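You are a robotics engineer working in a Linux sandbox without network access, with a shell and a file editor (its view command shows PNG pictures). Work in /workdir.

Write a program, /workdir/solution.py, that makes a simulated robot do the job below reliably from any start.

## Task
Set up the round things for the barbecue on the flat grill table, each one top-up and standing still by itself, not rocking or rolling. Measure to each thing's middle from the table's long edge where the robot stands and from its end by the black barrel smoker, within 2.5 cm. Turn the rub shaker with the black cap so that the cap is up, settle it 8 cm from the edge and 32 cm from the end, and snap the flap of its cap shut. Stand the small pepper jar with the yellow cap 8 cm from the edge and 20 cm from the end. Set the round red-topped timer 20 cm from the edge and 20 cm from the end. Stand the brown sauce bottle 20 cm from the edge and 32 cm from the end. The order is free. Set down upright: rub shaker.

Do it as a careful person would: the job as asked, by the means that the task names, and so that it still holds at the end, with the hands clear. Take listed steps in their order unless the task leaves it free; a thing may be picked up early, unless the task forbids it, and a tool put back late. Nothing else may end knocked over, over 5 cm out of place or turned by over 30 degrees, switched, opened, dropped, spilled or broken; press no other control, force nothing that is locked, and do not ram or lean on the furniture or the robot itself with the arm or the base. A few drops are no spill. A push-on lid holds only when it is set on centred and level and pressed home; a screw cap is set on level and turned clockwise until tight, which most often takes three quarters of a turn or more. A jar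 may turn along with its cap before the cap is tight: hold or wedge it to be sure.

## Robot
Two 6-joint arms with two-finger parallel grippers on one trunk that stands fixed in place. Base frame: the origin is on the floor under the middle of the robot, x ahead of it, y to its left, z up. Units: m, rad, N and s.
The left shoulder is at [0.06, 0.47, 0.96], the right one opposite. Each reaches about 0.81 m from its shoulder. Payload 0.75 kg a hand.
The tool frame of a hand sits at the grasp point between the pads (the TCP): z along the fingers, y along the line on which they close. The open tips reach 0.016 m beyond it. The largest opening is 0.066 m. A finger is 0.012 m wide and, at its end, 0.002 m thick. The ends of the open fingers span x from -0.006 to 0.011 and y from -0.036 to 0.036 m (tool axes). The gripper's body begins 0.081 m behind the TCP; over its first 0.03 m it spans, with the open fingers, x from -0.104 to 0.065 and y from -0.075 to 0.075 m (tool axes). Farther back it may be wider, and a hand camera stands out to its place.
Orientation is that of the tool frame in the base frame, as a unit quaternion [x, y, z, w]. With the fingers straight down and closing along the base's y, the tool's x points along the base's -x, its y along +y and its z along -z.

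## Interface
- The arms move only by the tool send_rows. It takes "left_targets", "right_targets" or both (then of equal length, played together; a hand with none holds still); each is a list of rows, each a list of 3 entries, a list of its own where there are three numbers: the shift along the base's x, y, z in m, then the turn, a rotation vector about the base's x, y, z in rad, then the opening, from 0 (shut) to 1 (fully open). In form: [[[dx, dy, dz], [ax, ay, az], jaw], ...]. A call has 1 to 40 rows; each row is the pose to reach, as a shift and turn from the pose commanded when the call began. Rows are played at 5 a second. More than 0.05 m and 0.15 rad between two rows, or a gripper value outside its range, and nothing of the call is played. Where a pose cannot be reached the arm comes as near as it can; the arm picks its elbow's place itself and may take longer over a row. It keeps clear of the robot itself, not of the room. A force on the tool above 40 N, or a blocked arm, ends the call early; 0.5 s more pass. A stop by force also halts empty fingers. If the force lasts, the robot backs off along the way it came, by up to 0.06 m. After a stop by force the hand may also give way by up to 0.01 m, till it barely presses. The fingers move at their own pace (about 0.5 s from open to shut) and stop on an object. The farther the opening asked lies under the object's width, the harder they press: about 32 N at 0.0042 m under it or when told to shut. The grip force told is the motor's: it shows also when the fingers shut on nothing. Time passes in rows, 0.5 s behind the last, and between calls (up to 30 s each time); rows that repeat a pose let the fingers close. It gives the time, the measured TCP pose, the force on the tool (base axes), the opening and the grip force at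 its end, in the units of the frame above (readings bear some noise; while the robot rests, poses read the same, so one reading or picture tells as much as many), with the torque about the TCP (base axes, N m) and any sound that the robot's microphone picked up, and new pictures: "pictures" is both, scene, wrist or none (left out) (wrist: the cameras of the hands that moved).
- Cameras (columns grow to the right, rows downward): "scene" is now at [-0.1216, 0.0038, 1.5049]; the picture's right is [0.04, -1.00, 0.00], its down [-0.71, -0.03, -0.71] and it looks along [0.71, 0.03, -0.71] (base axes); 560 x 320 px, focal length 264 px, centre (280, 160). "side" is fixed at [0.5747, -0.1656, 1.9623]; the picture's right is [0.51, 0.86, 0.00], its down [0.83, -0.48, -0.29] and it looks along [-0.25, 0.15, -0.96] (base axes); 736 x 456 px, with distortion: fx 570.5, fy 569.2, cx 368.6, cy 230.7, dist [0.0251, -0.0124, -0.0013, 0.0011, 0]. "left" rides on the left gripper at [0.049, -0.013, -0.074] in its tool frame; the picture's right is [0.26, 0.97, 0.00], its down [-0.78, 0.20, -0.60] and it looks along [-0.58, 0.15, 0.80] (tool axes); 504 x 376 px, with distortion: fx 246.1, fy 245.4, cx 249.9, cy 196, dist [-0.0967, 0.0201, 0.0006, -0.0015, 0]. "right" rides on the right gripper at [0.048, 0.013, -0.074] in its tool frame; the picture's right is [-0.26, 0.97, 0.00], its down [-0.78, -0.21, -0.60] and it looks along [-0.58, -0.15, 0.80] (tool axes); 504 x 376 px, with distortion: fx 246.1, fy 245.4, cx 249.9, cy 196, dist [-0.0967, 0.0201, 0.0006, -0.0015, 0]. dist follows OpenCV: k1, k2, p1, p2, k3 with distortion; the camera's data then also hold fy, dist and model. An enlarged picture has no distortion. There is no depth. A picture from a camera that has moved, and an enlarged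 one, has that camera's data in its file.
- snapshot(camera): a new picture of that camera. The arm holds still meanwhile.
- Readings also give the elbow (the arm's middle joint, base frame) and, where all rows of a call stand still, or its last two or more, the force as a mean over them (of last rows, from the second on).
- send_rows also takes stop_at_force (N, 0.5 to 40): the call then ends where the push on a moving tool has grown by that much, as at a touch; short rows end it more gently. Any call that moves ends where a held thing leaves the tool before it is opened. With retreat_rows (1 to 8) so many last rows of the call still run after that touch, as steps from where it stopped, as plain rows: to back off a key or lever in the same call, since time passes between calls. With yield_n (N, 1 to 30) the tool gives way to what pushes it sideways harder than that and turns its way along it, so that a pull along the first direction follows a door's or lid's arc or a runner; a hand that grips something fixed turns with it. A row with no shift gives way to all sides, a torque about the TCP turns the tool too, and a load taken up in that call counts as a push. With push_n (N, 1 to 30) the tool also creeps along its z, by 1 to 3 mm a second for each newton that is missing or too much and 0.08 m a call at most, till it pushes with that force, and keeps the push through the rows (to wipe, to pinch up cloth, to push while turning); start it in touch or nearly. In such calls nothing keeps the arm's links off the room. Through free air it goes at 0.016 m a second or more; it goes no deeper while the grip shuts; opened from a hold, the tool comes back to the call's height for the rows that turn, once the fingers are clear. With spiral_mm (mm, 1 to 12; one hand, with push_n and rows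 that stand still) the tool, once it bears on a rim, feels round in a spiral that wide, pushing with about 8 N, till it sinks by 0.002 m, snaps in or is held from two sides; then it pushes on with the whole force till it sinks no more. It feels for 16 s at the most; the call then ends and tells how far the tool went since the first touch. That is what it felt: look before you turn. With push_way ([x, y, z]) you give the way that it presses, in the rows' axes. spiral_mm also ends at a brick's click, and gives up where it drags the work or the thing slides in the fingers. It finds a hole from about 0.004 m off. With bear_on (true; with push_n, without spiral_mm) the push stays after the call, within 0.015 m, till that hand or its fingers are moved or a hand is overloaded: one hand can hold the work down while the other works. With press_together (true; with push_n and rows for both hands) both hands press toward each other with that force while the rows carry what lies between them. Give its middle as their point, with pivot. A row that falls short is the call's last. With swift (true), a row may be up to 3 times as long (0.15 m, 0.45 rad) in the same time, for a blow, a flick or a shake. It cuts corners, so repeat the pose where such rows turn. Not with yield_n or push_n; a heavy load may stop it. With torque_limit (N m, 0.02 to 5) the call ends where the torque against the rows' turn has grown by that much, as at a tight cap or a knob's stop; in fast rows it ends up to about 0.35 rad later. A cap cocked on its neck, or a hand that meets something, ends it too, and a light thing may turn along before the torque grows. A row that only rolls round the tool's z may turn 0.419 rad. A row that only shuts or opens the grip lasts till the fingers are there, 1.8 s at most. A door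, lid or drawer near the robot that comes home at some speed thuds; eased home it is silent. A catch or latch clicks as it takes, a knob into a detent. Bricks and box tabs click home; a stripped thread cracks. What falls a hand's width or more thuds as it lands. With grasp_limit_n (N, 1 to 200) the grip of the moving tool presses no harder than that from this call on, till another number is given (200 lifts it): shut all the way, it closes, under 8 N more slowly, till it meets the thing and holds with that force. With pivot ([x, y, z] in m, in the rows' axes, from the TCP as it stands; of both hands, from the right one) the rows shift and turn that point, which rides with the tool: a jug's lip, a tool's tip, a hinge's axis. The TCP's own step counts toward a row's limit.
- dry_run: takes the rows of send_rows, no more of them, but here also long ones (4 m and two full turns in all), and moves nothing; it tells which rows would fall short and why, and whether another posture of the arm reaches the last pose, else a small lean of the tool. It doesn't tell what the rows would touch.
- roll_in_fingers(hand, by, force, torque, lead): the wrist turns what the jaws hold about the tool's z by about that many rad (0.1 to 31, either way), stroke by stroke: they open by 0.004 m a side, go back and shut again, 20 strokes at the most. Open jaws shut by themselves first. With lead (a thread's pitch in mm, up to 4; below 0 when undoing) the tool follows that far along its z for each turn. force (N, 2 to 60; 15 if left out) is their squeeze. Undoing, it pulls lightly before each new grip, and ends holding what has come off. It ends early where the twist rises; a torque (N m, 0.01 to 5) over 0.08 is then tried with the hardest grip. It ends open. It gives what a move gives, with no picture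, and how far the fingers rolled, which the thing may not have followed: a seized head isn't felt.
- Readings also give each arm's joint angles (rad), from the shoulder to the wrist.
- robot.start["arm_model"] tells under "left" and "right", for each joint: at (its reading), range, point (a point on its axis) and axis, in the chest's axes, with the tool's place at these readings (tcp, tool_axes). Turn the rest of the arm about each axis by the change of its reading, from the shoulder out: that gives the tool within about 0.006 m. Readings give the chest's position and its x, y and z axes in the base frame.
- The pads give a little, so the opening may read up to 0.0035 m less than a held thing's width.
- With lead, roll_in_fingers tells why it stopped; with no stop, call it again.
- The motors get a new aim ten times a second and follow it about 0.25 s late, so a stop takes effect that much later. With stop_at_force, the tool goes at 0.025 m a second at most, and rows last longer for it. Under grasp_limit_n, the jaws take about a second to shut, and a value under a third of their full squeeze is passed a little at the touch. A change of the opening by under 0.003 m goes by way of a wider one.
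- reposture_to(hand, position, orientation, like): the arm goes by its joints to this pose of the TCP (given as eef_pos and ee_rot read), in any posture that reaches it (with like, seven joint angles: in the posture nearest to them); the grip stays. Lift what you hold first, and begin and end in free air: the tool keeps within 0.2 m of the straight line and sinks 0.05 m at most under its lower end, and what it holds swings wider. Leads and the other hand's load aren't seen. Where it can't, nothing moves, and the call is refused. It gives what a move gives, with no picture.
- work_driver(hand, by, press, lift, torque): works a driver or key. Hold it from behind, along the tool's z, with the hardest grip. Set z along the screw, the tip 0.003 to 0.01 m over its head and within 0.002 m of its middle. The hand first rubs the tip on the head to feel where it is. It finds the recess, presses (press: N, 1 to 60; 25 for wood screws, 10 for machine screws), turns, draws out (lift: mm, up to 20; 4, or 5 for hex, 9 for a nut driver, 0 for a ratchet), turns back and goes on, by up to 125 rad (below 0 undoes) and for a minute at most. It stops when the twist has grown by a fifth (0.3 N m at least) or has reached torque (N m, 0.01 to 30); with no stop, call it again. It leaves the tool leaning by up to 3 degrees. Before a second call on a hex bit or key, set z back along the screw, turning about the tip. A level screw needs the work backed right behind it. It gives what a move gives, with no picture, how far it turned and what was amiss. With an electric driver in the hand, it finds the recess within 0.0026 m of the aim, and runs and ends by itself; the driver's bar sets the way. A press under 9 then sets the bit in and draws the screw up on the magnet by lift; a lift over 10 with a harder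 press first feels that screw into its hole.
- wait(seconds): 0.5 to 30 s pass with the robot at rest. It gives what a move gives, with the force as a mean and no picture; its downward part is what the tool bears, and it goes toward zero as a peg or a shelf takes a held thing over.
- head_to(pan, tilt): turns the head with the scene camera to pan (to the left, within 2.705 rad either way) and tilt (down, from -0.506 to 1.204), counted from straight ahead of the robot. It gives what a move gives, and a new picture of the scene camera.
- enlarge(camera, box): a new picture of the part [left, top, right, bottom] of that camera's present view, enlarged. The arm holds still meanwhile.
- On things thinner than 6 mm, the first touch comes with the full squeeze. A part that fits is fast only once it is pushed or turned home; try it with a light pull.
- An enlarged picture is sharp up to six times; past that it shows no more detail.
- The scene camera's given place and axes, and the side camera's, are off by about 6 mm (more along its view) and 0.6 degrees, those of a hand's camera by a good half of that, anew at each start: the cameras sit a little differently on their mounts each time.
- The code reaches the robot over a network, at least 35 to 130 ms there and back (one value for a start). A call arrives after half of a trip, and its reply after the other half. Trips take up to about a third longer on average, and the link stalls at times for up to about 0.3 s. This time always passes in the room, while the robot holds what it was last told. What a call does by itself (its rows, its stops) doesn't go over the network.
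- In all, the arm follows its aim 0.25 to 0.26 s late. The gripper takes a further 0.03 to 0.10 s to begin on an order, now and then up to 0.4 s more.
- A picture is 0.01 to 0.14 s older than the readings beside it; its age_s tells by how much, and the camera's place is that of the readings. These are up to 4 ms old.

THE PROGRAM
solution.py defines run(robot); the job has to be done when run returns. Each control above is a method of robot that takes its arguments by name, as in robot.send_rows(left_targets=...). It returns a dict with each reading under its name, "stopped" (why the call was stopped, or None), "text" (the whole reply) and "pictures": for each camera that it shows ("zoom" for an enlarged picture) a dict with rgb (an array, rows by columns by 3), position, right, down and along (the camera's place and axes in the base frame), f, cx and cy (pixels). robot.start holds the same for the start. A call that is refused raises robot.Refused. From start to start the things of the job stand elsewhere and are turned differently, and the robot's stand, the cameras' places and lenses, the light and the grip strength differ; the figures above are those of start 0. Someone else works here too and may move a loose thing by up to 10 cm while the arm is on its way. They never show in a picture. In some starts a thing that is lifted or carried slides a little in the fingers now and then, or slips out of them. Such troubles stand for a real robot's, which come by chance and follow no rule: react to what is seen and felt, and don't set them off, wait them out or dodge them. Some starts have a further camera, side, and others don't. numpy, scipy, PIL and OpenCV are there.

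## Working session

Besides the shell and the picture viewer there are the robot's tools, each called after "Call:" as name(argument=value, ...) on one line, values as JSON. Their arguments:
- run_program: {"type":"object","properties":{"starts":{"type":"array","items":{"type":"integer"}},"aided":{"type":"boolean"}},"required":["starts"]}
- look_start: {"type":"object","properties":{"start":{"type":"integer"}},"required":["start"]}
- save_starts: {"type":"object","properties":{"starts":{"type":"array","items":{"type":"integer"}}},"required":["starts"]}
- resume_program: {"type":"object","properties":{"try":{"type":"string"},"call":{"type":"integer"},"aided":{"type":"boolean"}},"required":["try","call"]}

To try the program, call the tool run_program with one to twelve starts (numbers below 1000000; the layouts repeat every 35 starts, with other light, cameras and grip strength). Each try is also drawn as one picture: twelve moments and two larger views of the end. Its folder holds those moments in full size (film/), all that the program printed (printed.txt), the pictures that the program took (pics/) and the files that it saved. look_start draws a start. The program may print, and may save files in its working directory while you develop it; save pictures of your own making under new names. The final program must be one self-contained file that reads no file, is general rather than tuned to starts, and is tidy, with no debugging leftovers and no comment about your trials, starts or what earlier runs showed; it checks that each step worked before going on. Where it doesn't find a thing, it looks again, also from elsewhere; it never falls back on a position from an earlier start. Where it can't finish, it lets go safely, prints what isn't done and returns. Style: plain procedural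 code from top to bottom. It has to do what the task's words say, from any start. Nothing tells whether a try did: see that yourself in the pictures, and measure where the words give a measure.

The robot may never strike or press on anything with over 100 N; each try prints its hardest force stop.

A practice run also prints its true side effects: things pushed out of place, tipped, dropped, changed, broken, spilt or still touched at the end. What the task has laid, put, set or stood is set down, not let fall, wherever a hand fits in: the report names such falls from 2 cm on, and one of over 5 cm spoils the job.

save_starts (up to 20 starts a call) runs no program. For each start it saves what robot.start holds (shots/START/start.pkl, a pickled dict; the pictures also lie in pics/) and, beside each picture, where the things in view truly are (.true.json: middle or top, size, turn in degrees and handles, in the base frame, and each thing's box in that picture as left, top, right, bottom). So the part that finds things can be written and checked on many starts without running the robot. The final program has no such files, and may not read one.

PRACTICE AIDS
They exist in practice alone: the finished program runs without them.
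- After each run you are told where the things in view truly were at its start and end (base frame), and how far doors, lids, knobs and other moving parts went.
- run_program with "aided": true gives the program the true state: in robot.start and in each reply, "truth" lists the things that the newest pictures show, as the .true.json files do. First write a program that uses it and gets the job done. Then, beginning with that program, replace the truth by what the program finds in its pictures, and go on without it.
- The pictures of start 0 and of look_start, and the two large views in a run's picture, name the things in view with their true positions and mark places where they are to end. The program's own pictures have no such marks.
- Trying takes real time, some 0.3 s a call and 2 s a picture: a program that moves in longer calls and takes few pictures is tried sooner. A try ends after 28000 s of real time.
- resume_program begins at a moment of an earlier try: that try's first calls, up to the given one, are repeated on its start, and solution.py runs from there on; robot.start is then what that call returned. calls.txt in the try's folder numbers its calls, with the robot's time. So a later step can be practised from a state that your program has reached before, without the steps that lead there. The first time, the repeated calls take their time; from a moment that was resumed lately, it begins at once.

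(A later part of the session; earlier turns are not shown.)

```bash
cd /workdir/dev; cat p1_head.py p3_motion.py p4_plan.py
```

```text
"""Stand the rub shaker, pepper jar, timer and sauce bottle on their places on the grill table.

The head camera finds the table's corner and the things, a hand camera guides each grasp, each
thing is carried low and lowered until the table bears it, and the shaker's flap is pushed shut.
Poses of things are (foot, axis): the middle of the underside and the direction towards the top.
Lengths are in metres, angles in radians.
"""
import contextlib
import itertools

import cv2
import numpy as np
from scipy.spatial.transform import Rotation

UP = np.array([0.0, 0.0, 1.0])
TABLE_Z = 0.80
RIM = 0.037  # width of the table's rim, from its edge to the dark seam

# Distance of each thing's place from the table's long edge and from its end.
PLACES = {"shaker": (0.08, 0.32), "jar": (0.08, 0.20), "timer": (0.20, 0.20), "bottle": (0.20, 0.32)}

# Each thing is a solid of revolution: height, radius, and the colour from there to the next row.
PROFILES = {
    "shaker": [(0, 0, "tan"), (0, 0.024, "tan"), (0.003, 0.0265, "label"), (0.1135, 0.0265, "black"),
               (0.1136, 0.0275, "black"), (0.1365, 0.0275, "black"), (0.1365, 0, "black")],
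    "jar": [(0, 0, "grey"), (0, 0.020, "grey"), (0.003, 0.0213, "grey"), (0.074, 0.0213, "grey"),
            (0.081, 0.017, "grey"), (0.085, 0.017, "yellow"), (0.0851, 0.0193, "yellow"),
            (0.1015, 0.0193, "yellow"), (0.103, 0.0178, "yellow"), (0.103, 0, "yellow")],
    "timer": [(0, 0, "grey"), (0, 0.029, "grey"), (0.003, 0.031, "grey"), (0.0345, 0.031, "pale"),
              (0.0495, 0.0305, "red"), (0.056, 0.0285, "red"), (0.061, 0.023, "red"),
              (0.063, 0.017, "red"), (0.063, 0, "red")],
    "bottle": [(0, 0, "brown"), (0, 0.026, "brown"), (0.005, 0.030, "brown"), (0.028, 0.030, "any"),
               (0.120, 0.030, "brown"), (0.135, 0.0295, "brown"), (0.155, 0.0265, "brown"),
               (0.169, 0.021, "cream"), (0.193, 0.021, "cream"), (0.194, 0.020, "cream"),
               (0.194, 0, "cream")],
}
COLOURS = ("red", "yellow", "brown", "cream", "black", "tan", "label", "pale", "grey", "any")
KEY_COLOUR = {"shaker": "label", "jar": "yellow", "timer": "red", "bottle": "brown"}
# Heights on each thing's axis in front of which a colour shows from nearly any side.
TELLTALES = {"shaker": [(0.04, "label"), (0.125, "black")], "jar": [(0.093, "yellow")],
             "timer": [(0.06, "red")], "bottle": [(0.145, "brown"), (0.182, "cream")]}
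HEIGHT = {name: rows[-1][0] for name, rows in PROFILES.items()}
RADIUS = {name: max(row[1] for row in rows) for name, rows in PROFILES.items()}

# Least scores of a fit: where a thing is expected, anywhere on the table, and beyond doubt.
SEEN, FOUND, SURE = 0.3, 0.44, 0.5

# Outline of one open finger as the hand camera sees it, in the tool frame; the other is its mirror.
FINGER = np.array([[0.017, 0.0533, -0.025], [0.0085, 0.0335, 0.018],
                   [-0.0013, 0.033, 0.017], [-0.0165, 0.0372, -0.025]])


# ---------------------------------------------------------------- geometry

def unit(v):
    return v / np.maximum(np.linalg.norm(v, axis=-1, keepdims=True), 1e-12)


def dot(a, b):
    return np.sum(a * b, axis=-1, keepdims=True)


def turn(vector):
    return Rotation.from_rotvec(vector).as_matrix()


def turn_between(start, end):
    """Rotation vector that takes the frame start to the frame end."""
    return Rotation.from_matrix(end @ np.swapaxes(start, -1, -2)).as_rotvec()


def heading(angle):
    return np.stack([np.cos(angle), np.sin(angle), np.zeros_like(angle)], axis=-1)


def ramp(x, zero, one):
    return np.clip((x - zero) / (one - zero), 0, 1)


def standing(pose):
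    return pose[1][2] > 0.8


def gap_to_thing(name, pose, points):
    along = dot(points - pose[0], pose[1])
    across = np.linalg.norm(points - pose[0] - along * pose[1], axis=-1)
    height = HEIGHT[name] + (0.02 if name == "shaker" else 0)
    return np.hypot(np.maximum(across - RADIUS[name], 0),
                    np.maximum(np.abs(along[..., 0] - height / 2) - height / 2, 0))


# ---------------------------------------------------------------- the arms
# Both arms are described by the right arm's joint directions; MIRROR converts the readings.

HANDS = ("left", "right")
SHOULDER = {"left": np.array([0.06, 0.47, 0.96]), "right": np.array([0.06, -0.47, 0.96])}
MIRROR = {"left": np.array([-1, 1, 1, -1, 1, -1]), "right": np.ones(6)}
UPPER_ARM, FOREARM, WRIST_TO_TCP = np.array([0.0596, 0.0, 0.3]), 0.3, 0.2
EASY_REACH = 0.535  # of the wrist from the shoulder; with a straighter elbow, friction reads as a large force
JOINT_LOW = np.array([-2.0, -1.6, 0.45, -2.9, 0.22, -2.95])
JOINT_HIGH = np.array([2.0, 1.15, 2.8, 2.9, 2.12, 2.95])
PARKED = np.array([0.0, -0.337, 1.585, 0.0, 1.9, 0.0])
FRICTION = np.array([0.003, 0.0155, 0.0065, 0.004, 0.005, 0.002])  # how far a moving joint trails


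def euler(order, angles):
    flat = np.reshape(angles, (-1, len(order)))
    return Rotation.from_euler(order, flat).as_matrix().reshape(np.shape(angles)[:-1] + (3, 3))


def arm_pose(hand, joints):
    """TCP, tool frame and elbow for these joint angles."""
    elbow = SHOULDER[hand] + euler("ZY", joints[..., :2]) @ UPPER_ARM
    forearm = euler("ZY", np.stack([joints[..., 0], joints[..., 1] + joints[..., 2]], axis=-1))
    frame = forearm @ euler("ZYZ", joints[..., 3:])
    return elbow + FOREARM * forearm[..., 2] + WRIST_TO_TCP * frame[..., 2], frame, elbow


def wrist_from_shoulder(hand, tcp, frame):
    return tcp - WRIST_TO_TCP * frame[..., 2] - SHOULDER[hand]


def joints_for(hand, tcp, frame):
    """Joint angles for these tool poses, with the elbow up and the wrist bent down."""
    wrist = wrist_from_shoulder(hand, tcp, frame)
    upper, crook = np.linalg.norm(UPPER_ARM), np.arctan2(UPPER_ARM[0], UPPER_ARM[2])
    bend = np.arccos(np.clip((dot(wrist, wrist)[..., 0] - upper ** 2 - FOREARM ** 2)
                             / (2 * upper * FOREARM), -1, 1))
    swing = np.arctan2(wrist[..., 1], wrist[..., 0])
    lean = (np.arctan2(np.hypot(wrist[..., 0], wrist[..., 1]), wrist[..., 2])
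            - np.arctan2(FOREARM * np.sin(bend), upper + FOREARM * np.cos(bend)))
    m = np.swapaxes(euler("ZY", np.stack([swing, lean + bend], axis=-1)), -1, -2) @ frame
    return np.stack([swing, lean - crook, bend + crook, np.arctan2(m[..., 1, 2], m[..., 0, 2]),
                     np.arccos(np.clip(m[..., 2, 2], -1, 1)), np.arctan2(m[..., 2, 1], -m[..., 2, 0])], axis=-1)


def read_pose(state, hand):
    reply = state["reply"]
    return np.array(reply[hand + "_eef_pos"]), Rotation.from_quat(reply[hand + "_ee_rot"]).as_matrix()


def read_joints(state, hand):
    return np.delete(state["reply"][hand + "_joint angles"], 2) * MIRROR[hand]


def send_poses(robot, state, hand, tcps, frames):
    """Play tool poses as rows, the first being the pose commanded now; tells whether all were played."""
    poses = [(tcps[0], frames[0])]
    for tcp, frame in zip(tcps[1:], frames[1:]):
        last, shift, spin = poses[-1], tcp - poses[-1][0], turn_between(poses[-1][1], frame)
        count = int(max(np.linalg.norm(shift) / 0.045, np.linalg.norm(spin) / 0.14)) + 1
        poses += [(last[0] + shift * t, turn(spin * t) @ last[1]) for t in np.arange(1, count + 1) / count]
    while len(poses) > 1:
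        rows = [[(tcp - poses[0][0]).tolist(), turn_between(poses[0][1], frame).tolist(), state["jaw"][hand]]
                for tcp, frame in poses[1:41]]
        rows = list(itertools.takewhile(lambda row: np.linalg.norm(row[1]) < 2.8, rows))
        state["reply"] = robot.send_rows(**{hand + "_targets": rows})
        state["heard"] += "".join(line for line in state["reply"]["text"].splitlines() if line.startswith("heard"))
        if state["reply"]["stopped"]:
            return False
        poses = poses[len(rows):]
    return True


def play_path(robot, state, hand, path, pace):
    """Play these joint angles, at most pace a row and slower at long reach, leading each joint by its friction."""
    path = np.vstack([read_joints(state, hand), path])
    tcps, frames, _ = arm_pose(hand, path)
    effort = np.max([np.linalg.norm(np.diff(tcps, axis=0), axis=1) / pace,
                     np.linalg.norm(turn_between(frames[:-1], frames[1:]), axis=1) / min(4.5 * pace, 0.12),
                     np.abs(np.diff(path, axis=0)).max(1) / (0.025 + 0.135 * ramp(path[1:, 2], 1.05, 1.7))], axis=0)
    progress = np.concatenate([[0], np.cumsum(effort + 1e-6)])
    count = int(progress[-1]) + 3
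    row = np.arange(count)
    times = np.concatenate([[0], np.cumsum(np.minimum(np.minimum(row + 1, count - row) / 3, 1))])
    times = np.append(times, times[-1]) * progress[-1] / times[-1]
    path = np.stack([np.interp(times, progress, joint) for joint in path.T], axis=1)
    leads = [state["lead"][hand]]
    for step in np.diff(path, axis=0):
        leads.append(np.clip(leads[-1] + 6 * step, -FRICTION, FRICTION))
    played = send_poses(robot, state, hand, *arm_pose(hand, path + leads)[:2])
    moved = read_joints(state, hand) - path[0]
    stuck = np.clip(leads[-1] + path[-1] - path[0], -FRICTION, FRICTION)
    nudged = np.where(np.abs(moved) > 0.0015, np.sign(moved) * FRICTION, stuck)
    state["lead"][hand] = played * np.where(np.ptp(path, axis=0) < FRICTION, nudged, leads[-1])
    return played


def nearest_step(state, hand, path):
    return np.abs(path - read_joints(state, hand)).sum(1).argmin()


def follow(robot, state, hand, path, pace):
    """Move through these joint angles. Friction alone can trip the force stop, so go on slower after one."""
    for _ in range(3):
        if play_path(robot, state, hand, path, pace):
            return True
        if "force" not in state["reply"]["stopped"]:
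            break
        path, pace = path[nearest_step(state, hand, path):], pace / 2
    return False


def straight(hand, tcp, frame, end_tcp, end_frame, count=10):
    """Joint angles along the straight line between two tool poses, without the first."""
    t = np.linspace(0, 1, count + 1)[1:, None]
    return joints_for(hand, tcp + t * (end_tcp - tcp), turn(t * turn_between(frame, end_frame)) @ frame)


def move_to(robot, state, hand, tcp, frame, pace=0.02, within=None):
    """Move straight to a pose; with within, go on until the reading lies that near."""
    for _ in range(3):
        if not follow(robot, state, hand, straight(hand, *read_pose(state, hand), tcp, frame), pace):
            return False
        if within is None or np.linalg.norm(read_pose(state, hand)[0] - tcp) < within:
            break
    return np.linalg.norm(read_pose(state, hand)[0] - tcp) < 0.03


def set_jaw(robot, state, hand, jaw, rows=2):
    """Open or shut the fingers evenly over so many rows."""
    steps = list(np.linspace(state["jaw"][hand], jaw, rows + 1)[1:]) + [jaw, jaw]
    state["reply"] = robot.send_rows(**{hand + "_targets": [[[0, 0, 0], [0, 0, 0], float(s)] for s in steps]})
    state["jaw"][hand] = jaw


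def drawn_in(hand, tcp, frame, reach):
    """The TCP, moved level towards the shoulder if the wrist would else lie beyond reach of it."""
    wrist = wrist_from_shoulder(hand, tcp, frame)
    level, allowed = wrist * [1, 1, 0], np.sqrt(np.maximum(reach ** 2 - wrist[..., 2:] ** 2, 0))
    return tcp - unit(level) * np.maximum(np.sqrt(dot(level, level)) - allowed, 0)


def swing(start, end):
    """Joint angles on the way between two postures, leaning back halfway to stay high."""
    t = np.linspace(0, 1, 25)[1:, None]
    return start + t * (end - start) - np.sin(np.pi * t) * [0, min(0.25, np.abs(end - start).max() / 4), 0, 0, 0, 0]


def way_down(hand, tcp, frame):
    """Joint angles from overhead down to this pose; on the way the wrist bends no farther than it can."""
    top = drawn_in(hand, np.append(tcp[:2], max(tcp[2], TABLE_Z + 0.29)), frame, EASY_REACH)
    path = joints_for(hand, np.linspace(top, tcp, 11), frame)
    path[:-1, 4] = np.minimum(path[:-1, 4], JOINT_HIGH[4] - 0.01)
    return path


def way_up(state, hand):
    return way_down(hand, *read_pose(state, hand))[-2::-1]


def reach_for(robot, state, hand, tcp, frame):
    """Go up, over the things and down to this pose."""
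    up, down = way_up(state, hand), way_down(hand, tcp, frame)
    return follow(robot, state, hand, np.vstack([up, swing(up[-1], down[0]), down[1:]]), 0.035)


def park(robot, state, hand):
    """Take the hand up and out of the head camera's way."""
    if np.abs(read_joints(state, hand) - PARKED).max() > 0.15:
        up = way_up(state, hand)
        follow(robot, state, hand, np.vstack([up, swing(up[-1], PARKED)]), 0.035)


# ---------------------------------------------------------------- planning

# Height on the thing's axis at which it is held, and the fingers' slants that suit it.
GRIP = {"shaker": 0.072, "jar": 0.060, "timer": 0.026, "bottle": 0.156}
SLANTS = {"shaker": (0.55, 0.4, 0.7), "jar": (0.85, 0.7, 1.0, 0.55, 1.15),
          "timer": (0.95, 0.8, 1.1, 1.25, 0.68), "bottle": (0.65, 0.5, 0.8, 0.35, 0.2)}
LYING_GRIP = {"shaker": 0.072, "jar": 0.064, "timer": 0.036, "bottle": 0.1}
LYING_SLANTS = (0.4, 0.25, 0.1, 0.55, 0.7, 0.85)
LOOKS = (0.14, 0.08, 0.047)  # distances before the grasp at which the hand camera looks
BACK_OFF = 0.065
LIFTS = (0.025, 0.042, 0.08, 0.125, 0.165, 0.22)  # heights over the table at which a thing may be carried
BOWS = (0, -0.05, 0.05, -0.1, 0.1, -0.16, 0.16)  # and how far its way may bend sideways
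COST_LIMITS = (12, 36)  # the highest cost of a move: as a rule, and where nothing else is left
MAP_MARGIN, MAP_CELL, MAP_SIZE = 0.1, 0.004, (220, 260)  # the grid on which clutter is noted

# Balls that cover the open hand: x, y, z in the tool frame and radius. The fingers come first.
FINGER_BALLS = [(x, y * side, z, r) for side in (1, -1) for x, y, z, r in (
    (0.003, 0.035, 0.011, 0.006), (0.002, 0.040, -0.005, 0.011),
    (0.0, 0.046, -0.026, 0.018), (0.0, 0.053, -0.052, 0.024))]
BODY_BALLS = [(0, y, -0.1, 0.028) for y in (-0.055, -0.02, 0.02, 0.055)] + [
    (0, 0.056, -0.078, 0.025), (0, -0.056, -0.078, 0.025), (0.05, 0.011, -0.08, 0.016),
    (0.05, -0.011, -0.08, 0.016), (-0.045, 0, -0.115, 0.025), (-0.078, 0, -0.108, 0.032),
    (0, 0, -0.145, 0.035), (0, 0, -0.2, 0.035)]
HAND_BALLS = np.array(FINGER_BALLS + BODY_BALLS)


def gap_to_clutter(table, points):
    """Distance to whatever else is on the table."""
    cells = np.rint((points[..., :2] - table["corner"][:2] + MAP_MARGIN) / MAP_CELL).astype(int)
    i, j = np.moveaxis(np.clip(cells, 0, np.array(MAP_SIZE) - 1), -1, 0)
    return np.min([np.hypot(gaps[i, j], np.maximum(points[..., 2] - TABLE_Z - height, 0))
                   for height, gaps in table["clutter"].items()], axis=0)


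def crowding(gaps, wanted, least):
    """Cost of the narrowest gap in each path: none beyond wanted, endless under least."""
    gap = gaps.reshape(len(gaps), -1).min(1)
    return np.where(gap < least, np.inf, (np.maximum(wanted - gap, 0) / wanted) ** 2)


def path_cost(table, things, hand, paths, own=None, load=None):
    """How awkward or crowded each path of joint angles is. The fingers may touch the thing own;
    load holds the balls of a carried thing."""
    tcps, frames, elbows = arm_pose(hand, paths)
    balls = HAND_BALLS if load is None else np.vstack([HAND_BALLS, load])
    wrists = tcps - WRIST_TO_TCP * frames[..., 2]
    forearm = wrists[:, :, None] + np.array([0.17, 0.34, 0.5])[:, None] * (elbows - wrists)[:, :, None]
    points = np.concatenate([tcps[:, :, None] + balls[:, :3] @ np.swapaxes(frames, -1, -2), forearm], axis=2)
    radii = np.append(balls[:, 3], [0.037] * 3)
    cost = np.zeros(len(paths))
    for name, pose in things.items():
        gaps = gap_to_thing(name, pose, points) - radii
        if name == own:
            cost += crowding(gaps[..., len(FINGER_BALLS):], 0.012, 0.002)
        else:
            cost += 6 * crowding(gaps, 0.03, 0.003)
    heights = points[..., 2] - TABLE_Z
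    cost += crowding(heights - radii, 0.008, 0.002)
    cost += crowding(gap_to_clutter(table, points) - radii, 0.012, -np.inf)
    cost += 3 * crowding(np.maximum(points[..., 0] - 0.19, heights - 0.033) - radii, 0.04, 0.026)
    cost += crowding(np.minimum(paths - JOINT_LOW, JOINT_HIGH - paths), 0.15, 0) * 0.6
    cost += 8 * crowding(paths[..., 2] - JOINT_LOW[2], 0.7, 0)
    cost += crowding(1 - np.abs(np.diff(paths, axis=1)), 0.5, 0)
    return cost + 0.05 * np.abs(paths[..., 3]).max(1)


def grasp_frames(axis, ways, slant, flip):
    """Tool frames that come at an axis along ways, slanted towards the thing's foot."""
    z = np.cos(slant) * ways - np.sin(slant) * axis
    y = flip * np.cross(axis, ways)
    return np.stack([np.cross(y, z), y, z], axis=-1)


def backing_paths(hand, tcp, frames, distance):
    """For each frame, the joint angles from tcp back along the fingers, and a little way up."""
    backs = np.linspace(0, distance, 6)[:, None]
    tcps = np.concatenate([tcp - backs * frames[:, None, :, 2],
                           tcp - distance * frames[:, None, :, 2] + 0.04 * UP], axis=1)
    return joints_for(hand, tcps, frames[:, None])


def overhead_cost(table, things, hand, tcp, frame, distance, own=None):
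    """The cost of the way between overhead and the pose that lies distance back from tcp."""
    return path_cost(table, things, hand, way_down(hand, tcp - distance * frame[:, 2], frame)[None], own)[0]


def load_balls(name, foot, axis):
    """Small balls around a held thing whose foot and axis are given in the tool frame."""
    across = unit(np.cross(axis, [0, 1, 0]))
    angles = np.arange(8)[:, None] * np.pi / 4
    ring = RADIUS[name] * (np.cos(angles) * across + np.sin(angles) * np.cross(axis, across))
    points = (foot + np.linspace(0, HEIGHT[name], 4)[:, None, None] * axis + ring).reshape(-1, 3)
    return np.c_[points, np.zeros(len(points))]


def plan_carry(table, others, hand, load, start, end):
    """The cheapest low way between two tool poses for a held thing: (cost, joint angles)."""
    t = np.linspace(0, 1, 21)[:, None]
    frames = turn(t * turn_between(start[1], end[1])) @ start[1]
    line = start[0] + t * (end[0] - start[0])
    line[:, 2] = TABLE_Z + LIFTS[0] - (frames[:, 2] @ load[:, :3].T).min(1)
    reaches = np.linalg.norm(wrist_from_shoulder(hand, line, frames), axis=1, keepdims=True)
    reaches = np.maximum(reaches[0] + t * (reaches[-1] - reaches[0]), EASY_REACH + 0.02)
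    lifts, bows = np.array(list(itertools.product(LIFTS, BOWS))).T
    aside = np.sin(np.pi * t) * unit(np.cross(UP, end[0] - start[0]))
    tcps = drawn_in(hand, line + bows[:, None, None] * aside + (lifts[:, None, None] - LIFTS[0]) * UP, frames, reaches)
    paths = joints_for(hand, tcps, frames)
    costs = path_cost(table, others, hand, paths, load=load) + 8 * lifts + 2 * (lifts > 0.05) + 2 * np.abs(bows)
    for k in (0, -1):
        slanting = np.linalg.norm((tcps[:, k] - line[k])[:, :2], axis=1) > 0.005
        if slanting.any():
            rises = joints_for(hand, np.linspace(line[k], tcps[slanting, k], 5, axis=1), frames[k])
            costs[slanting] += 0.2 * path_cost(table, others, hand, rises, load=load)
    return costs.min(), paths[costs.argmin()]


def plan_put(table, others, move, grip, start):
    """The cheapest way from the tool pose start to stand the thing as it is held: (cost, joint angles, TCP)."""
    name, hand, axis = move["name"], move["hand"], move["put"] @ grip["axis"]
    upright = turn(unit(np.cross(axis, UP)) * np.arccos(min(axis[2], 1))) @ move["put"]
    twists = np.arange(-17, 18) * np.pi / 18
    frames = turn(twists[:, None] * UP) @ upright
    goals, placed = move["spot"] - frames @ grip["foot"], {**others, name: (move["spot"], UP)}
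    costs = np.abs(twists) + path_cost(table, placed, hand, backing_paths(hand, goals[:, None], frames, BACK_OFF), name)
    load, options = load_balls(name, grip["foot"], grip["axis"]), []
    for i in np.argsort(costs)[:5]:
        cost, path = plan_carry(table, others, hand, load, start, (goals[i], frames[i]))
        cost += min(overhead_cost(table, placed, hand, goals[i], frames[i], BACK_OFF, name), 20)
        options.append((costs[i] + cost, path, goals[i]))
    return min(options, key=lambda option: option[0])


def plan_move(table, things, name, spot, limit):
    """The cheapest way to stand a thing on spot, or None if each costs more than limit."""
    foot, axis = things[name]
    others = {other: pose for other, pose in things.items() if other != name}
    around = heading(np.arange(0, 2 * np.pi, np.pi / 18))
    if standing(things[name]):
        level, ways, slants, flips, bias = GRIP[name], around, SLANTS[name], (1,), np.zeros(len(around))
    else:
        rolls = np.array([0, -0.2, 0.2, -0.4, 0.4])
        ways = turn(rolls[:, None] * axis) @ unit(axis * axis[2] - UP)
        level, slants, flips, bias = LYING_GRIP[name], LYING_SLANTS, (1, -1), 12 * rolls ** 2
    start, end, placed = foot + level * axis, spot + level * UP, {**others, name: (spot, UP)}
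    pairs = []
    for hand, slant, flip in itertools.product(HANDS, slants, flips):
        picks, puts = grasp_frames(axis, ways, slant, flip), grasp_frames(UP, around, slant, flip)
        pick_costs = path_cost(table, things, hand, backing_paths(hand, start, picks, LOOKS[0]), name) + bias
        for tried in table["failed"]:
            if tried["hand"] == hand and np.linalg.norm(tried["start"] - start) < 0.015:
                pick_costs += 1.5 * (picks[:, :, 2] @ tried["pick"][:, 2] > 0.96)
        if np.isinf(pick_costs.min()):
            continue
        put_costs = path_cost(table, placed, hand, backing_paths(hand, end, puts, BACK_OFF), name)
        twist = np.arccos(np.clip(ways @ around.T, -1, 1))
        costs = pick_costs[:, None] + put_costs + 0.1 * twist + 0.6 * abs(slant - slants[0])
        pairs += [(costs[i, j], hand, picks[i], puts[j])
                  for i in np.argsort(costs.min(1))[:3] for j in np.argsort(costs[i])[:3]]
    best = None
    for cost, hand, pick, put in sorted(pairs, key=lambda pair: pair[0])[:30]:
        if cost + 0.25 >= limit:
            break
        load = load_balls(name, pick.T @ (foot - start), pick.T @ axis)
        cost += plan_carry(table, others, hand, load, (start, pick), (end, put))[0]
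        cost += overhead_cost(table, things, hand, start, pick, LOOKS[0])
        cost += overhead_cost(table, placed, hand, end, put, BACK_OFF, name) / 2
        if cost < limit:
            limit, best = cost, {"cost": cost, "name": name, "hand": hand, "level": level, "start": start,
                                 "spot": spot, "pick": pick, "put": put}
    return best


def place_of(table, name):
    from_edge, from_end = PLACES[name]
    return table["corner"] + from_edge * table["inward"] + from_end * table["lengthwise"]


def is_free(things, name, spot, room):
    return all(gap_to_thing(other, pose, spot + 0.02 * UP) > RADIUS[name] + room
               for other, pose in things.items() if other != name)


def plan_order(table, things, names, limit):
    """The cheapest order in which to place these things: its cost, its first move and the things left over."""
    known = {}

    def cheapest(left):
        if left not in known:
            scene = {**things, **{name: (place_of(table, name), UP) for name in set(names) - left}}
            known[left] = (limit * len(left), None, left)
            for name in names:
                if name not in left or not is_free(scene, name, place_of(table, name), 0.012):
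                    continue
                move = plan_move(table, scene, name, place_of(table, name), limit)
                if move:
                    cost, _, over = cheapest(left - {name})
                    if move["cost"] + cost < known[left][0] - 0.1:
                        known[left] = (move["cost"] + cost, move, over)
                if known[left][0] < 1.3 * len(left):
                    break
        return known[left]

    return cheapest(frozenset(names))


def bare_spots(table, things, name):
    """Spots clear of everything, the places included, on which the thing can wait; the nearest first."""
    spots = [table["corner"] + a * table["inward"] + b * table["lengthwise"]
             for a in np.arange(0.08, 0.42, 0.055) for b in np.arange(0.09, 0.66, 0.055)]
    places = {other: (place_of(table, other), UP) for other in PLACES}
    return sorted((spot for spot in spots if gap_to_clutter(table, spot) > RADIUS[name] + 0.015
                   and np.linalg.norm(spot - things[name][0]) > 0.05
                   and is_free(things, name, spot, 0.04) and is_free(places, name, spot, 0.02)),
                  key=lambda spot: np.linalg.norm(spot - things[name][0]))


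def plan_aside(table, things, names, stuck, limit):
    """A move of a stuck thing to a bare spot after which fewer are stuck, or None."""
    moves = []
    for name in sorted(stuck):
        for spot in bare_spots(table, things, name):
            move = plan_move(table, things, name, spot, limit)
            if move:
                cost, _, over = plan_order(table, {**things, name: (spot, UP)}, names, limit)
                moves += [(move["cost"] + cost, move)] if len(over) < len(stuck) else []
            if len(moves) > 3:
                break
    return min(moves, key=lambda pair: pair[0])[1] if moves else None


def can_move(table, things, name, limit):
    spots = [place_of(table, name)] + bare_spots(table, things, name)
    return any(plan_move(table, things, name, spot, limit) for spot in spots)


def plan_room(table, things, name, limit):
    """A move that takes a neighbour out of the way of a thing that is hemmed in, or None."""
    others, enough = sorted(set(things) - {name}), []
    for blockers in itertools.chain(*(itertools.combinations(others, count) for count in (1, 2, 3))):
        rest = {other: pose for other, pose in things.items() if other not in blockers}
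        if any(fewer < set(blockers) for fewer in enough) or not can_move(table, rest, name, limit):
            continue
        enough.append(set(blockers))
        for other in blockers:
            for spot in bare_spots(table, things, other):
                move = gap_to_thing(name, things[name], spot) > 0.13 and plan_move(table, things, other, spot, limit)
                if move and can_move(table, {**rest, other: (spot, UP)}, name, limit):
                    return move
    return None


def plan_next(table, things, names):
    """The next move towards standing these things on their places, or None."""
    for limit in COST_LIMITS:
        _, move, stuck = plan_order(table, things, names, limit)
        if not stuck:
            break
        hemmed_in = (name for name in sorted(stuck) if not can_move(table, things, name, limit))
        detour = (plan_aside(table, things, names, stuck, limit)
                  or next(filter(None, (plan_room(table, things, name, limit) for name in hemmed_in)), None))
        if detour:
            return detour
    return move
```

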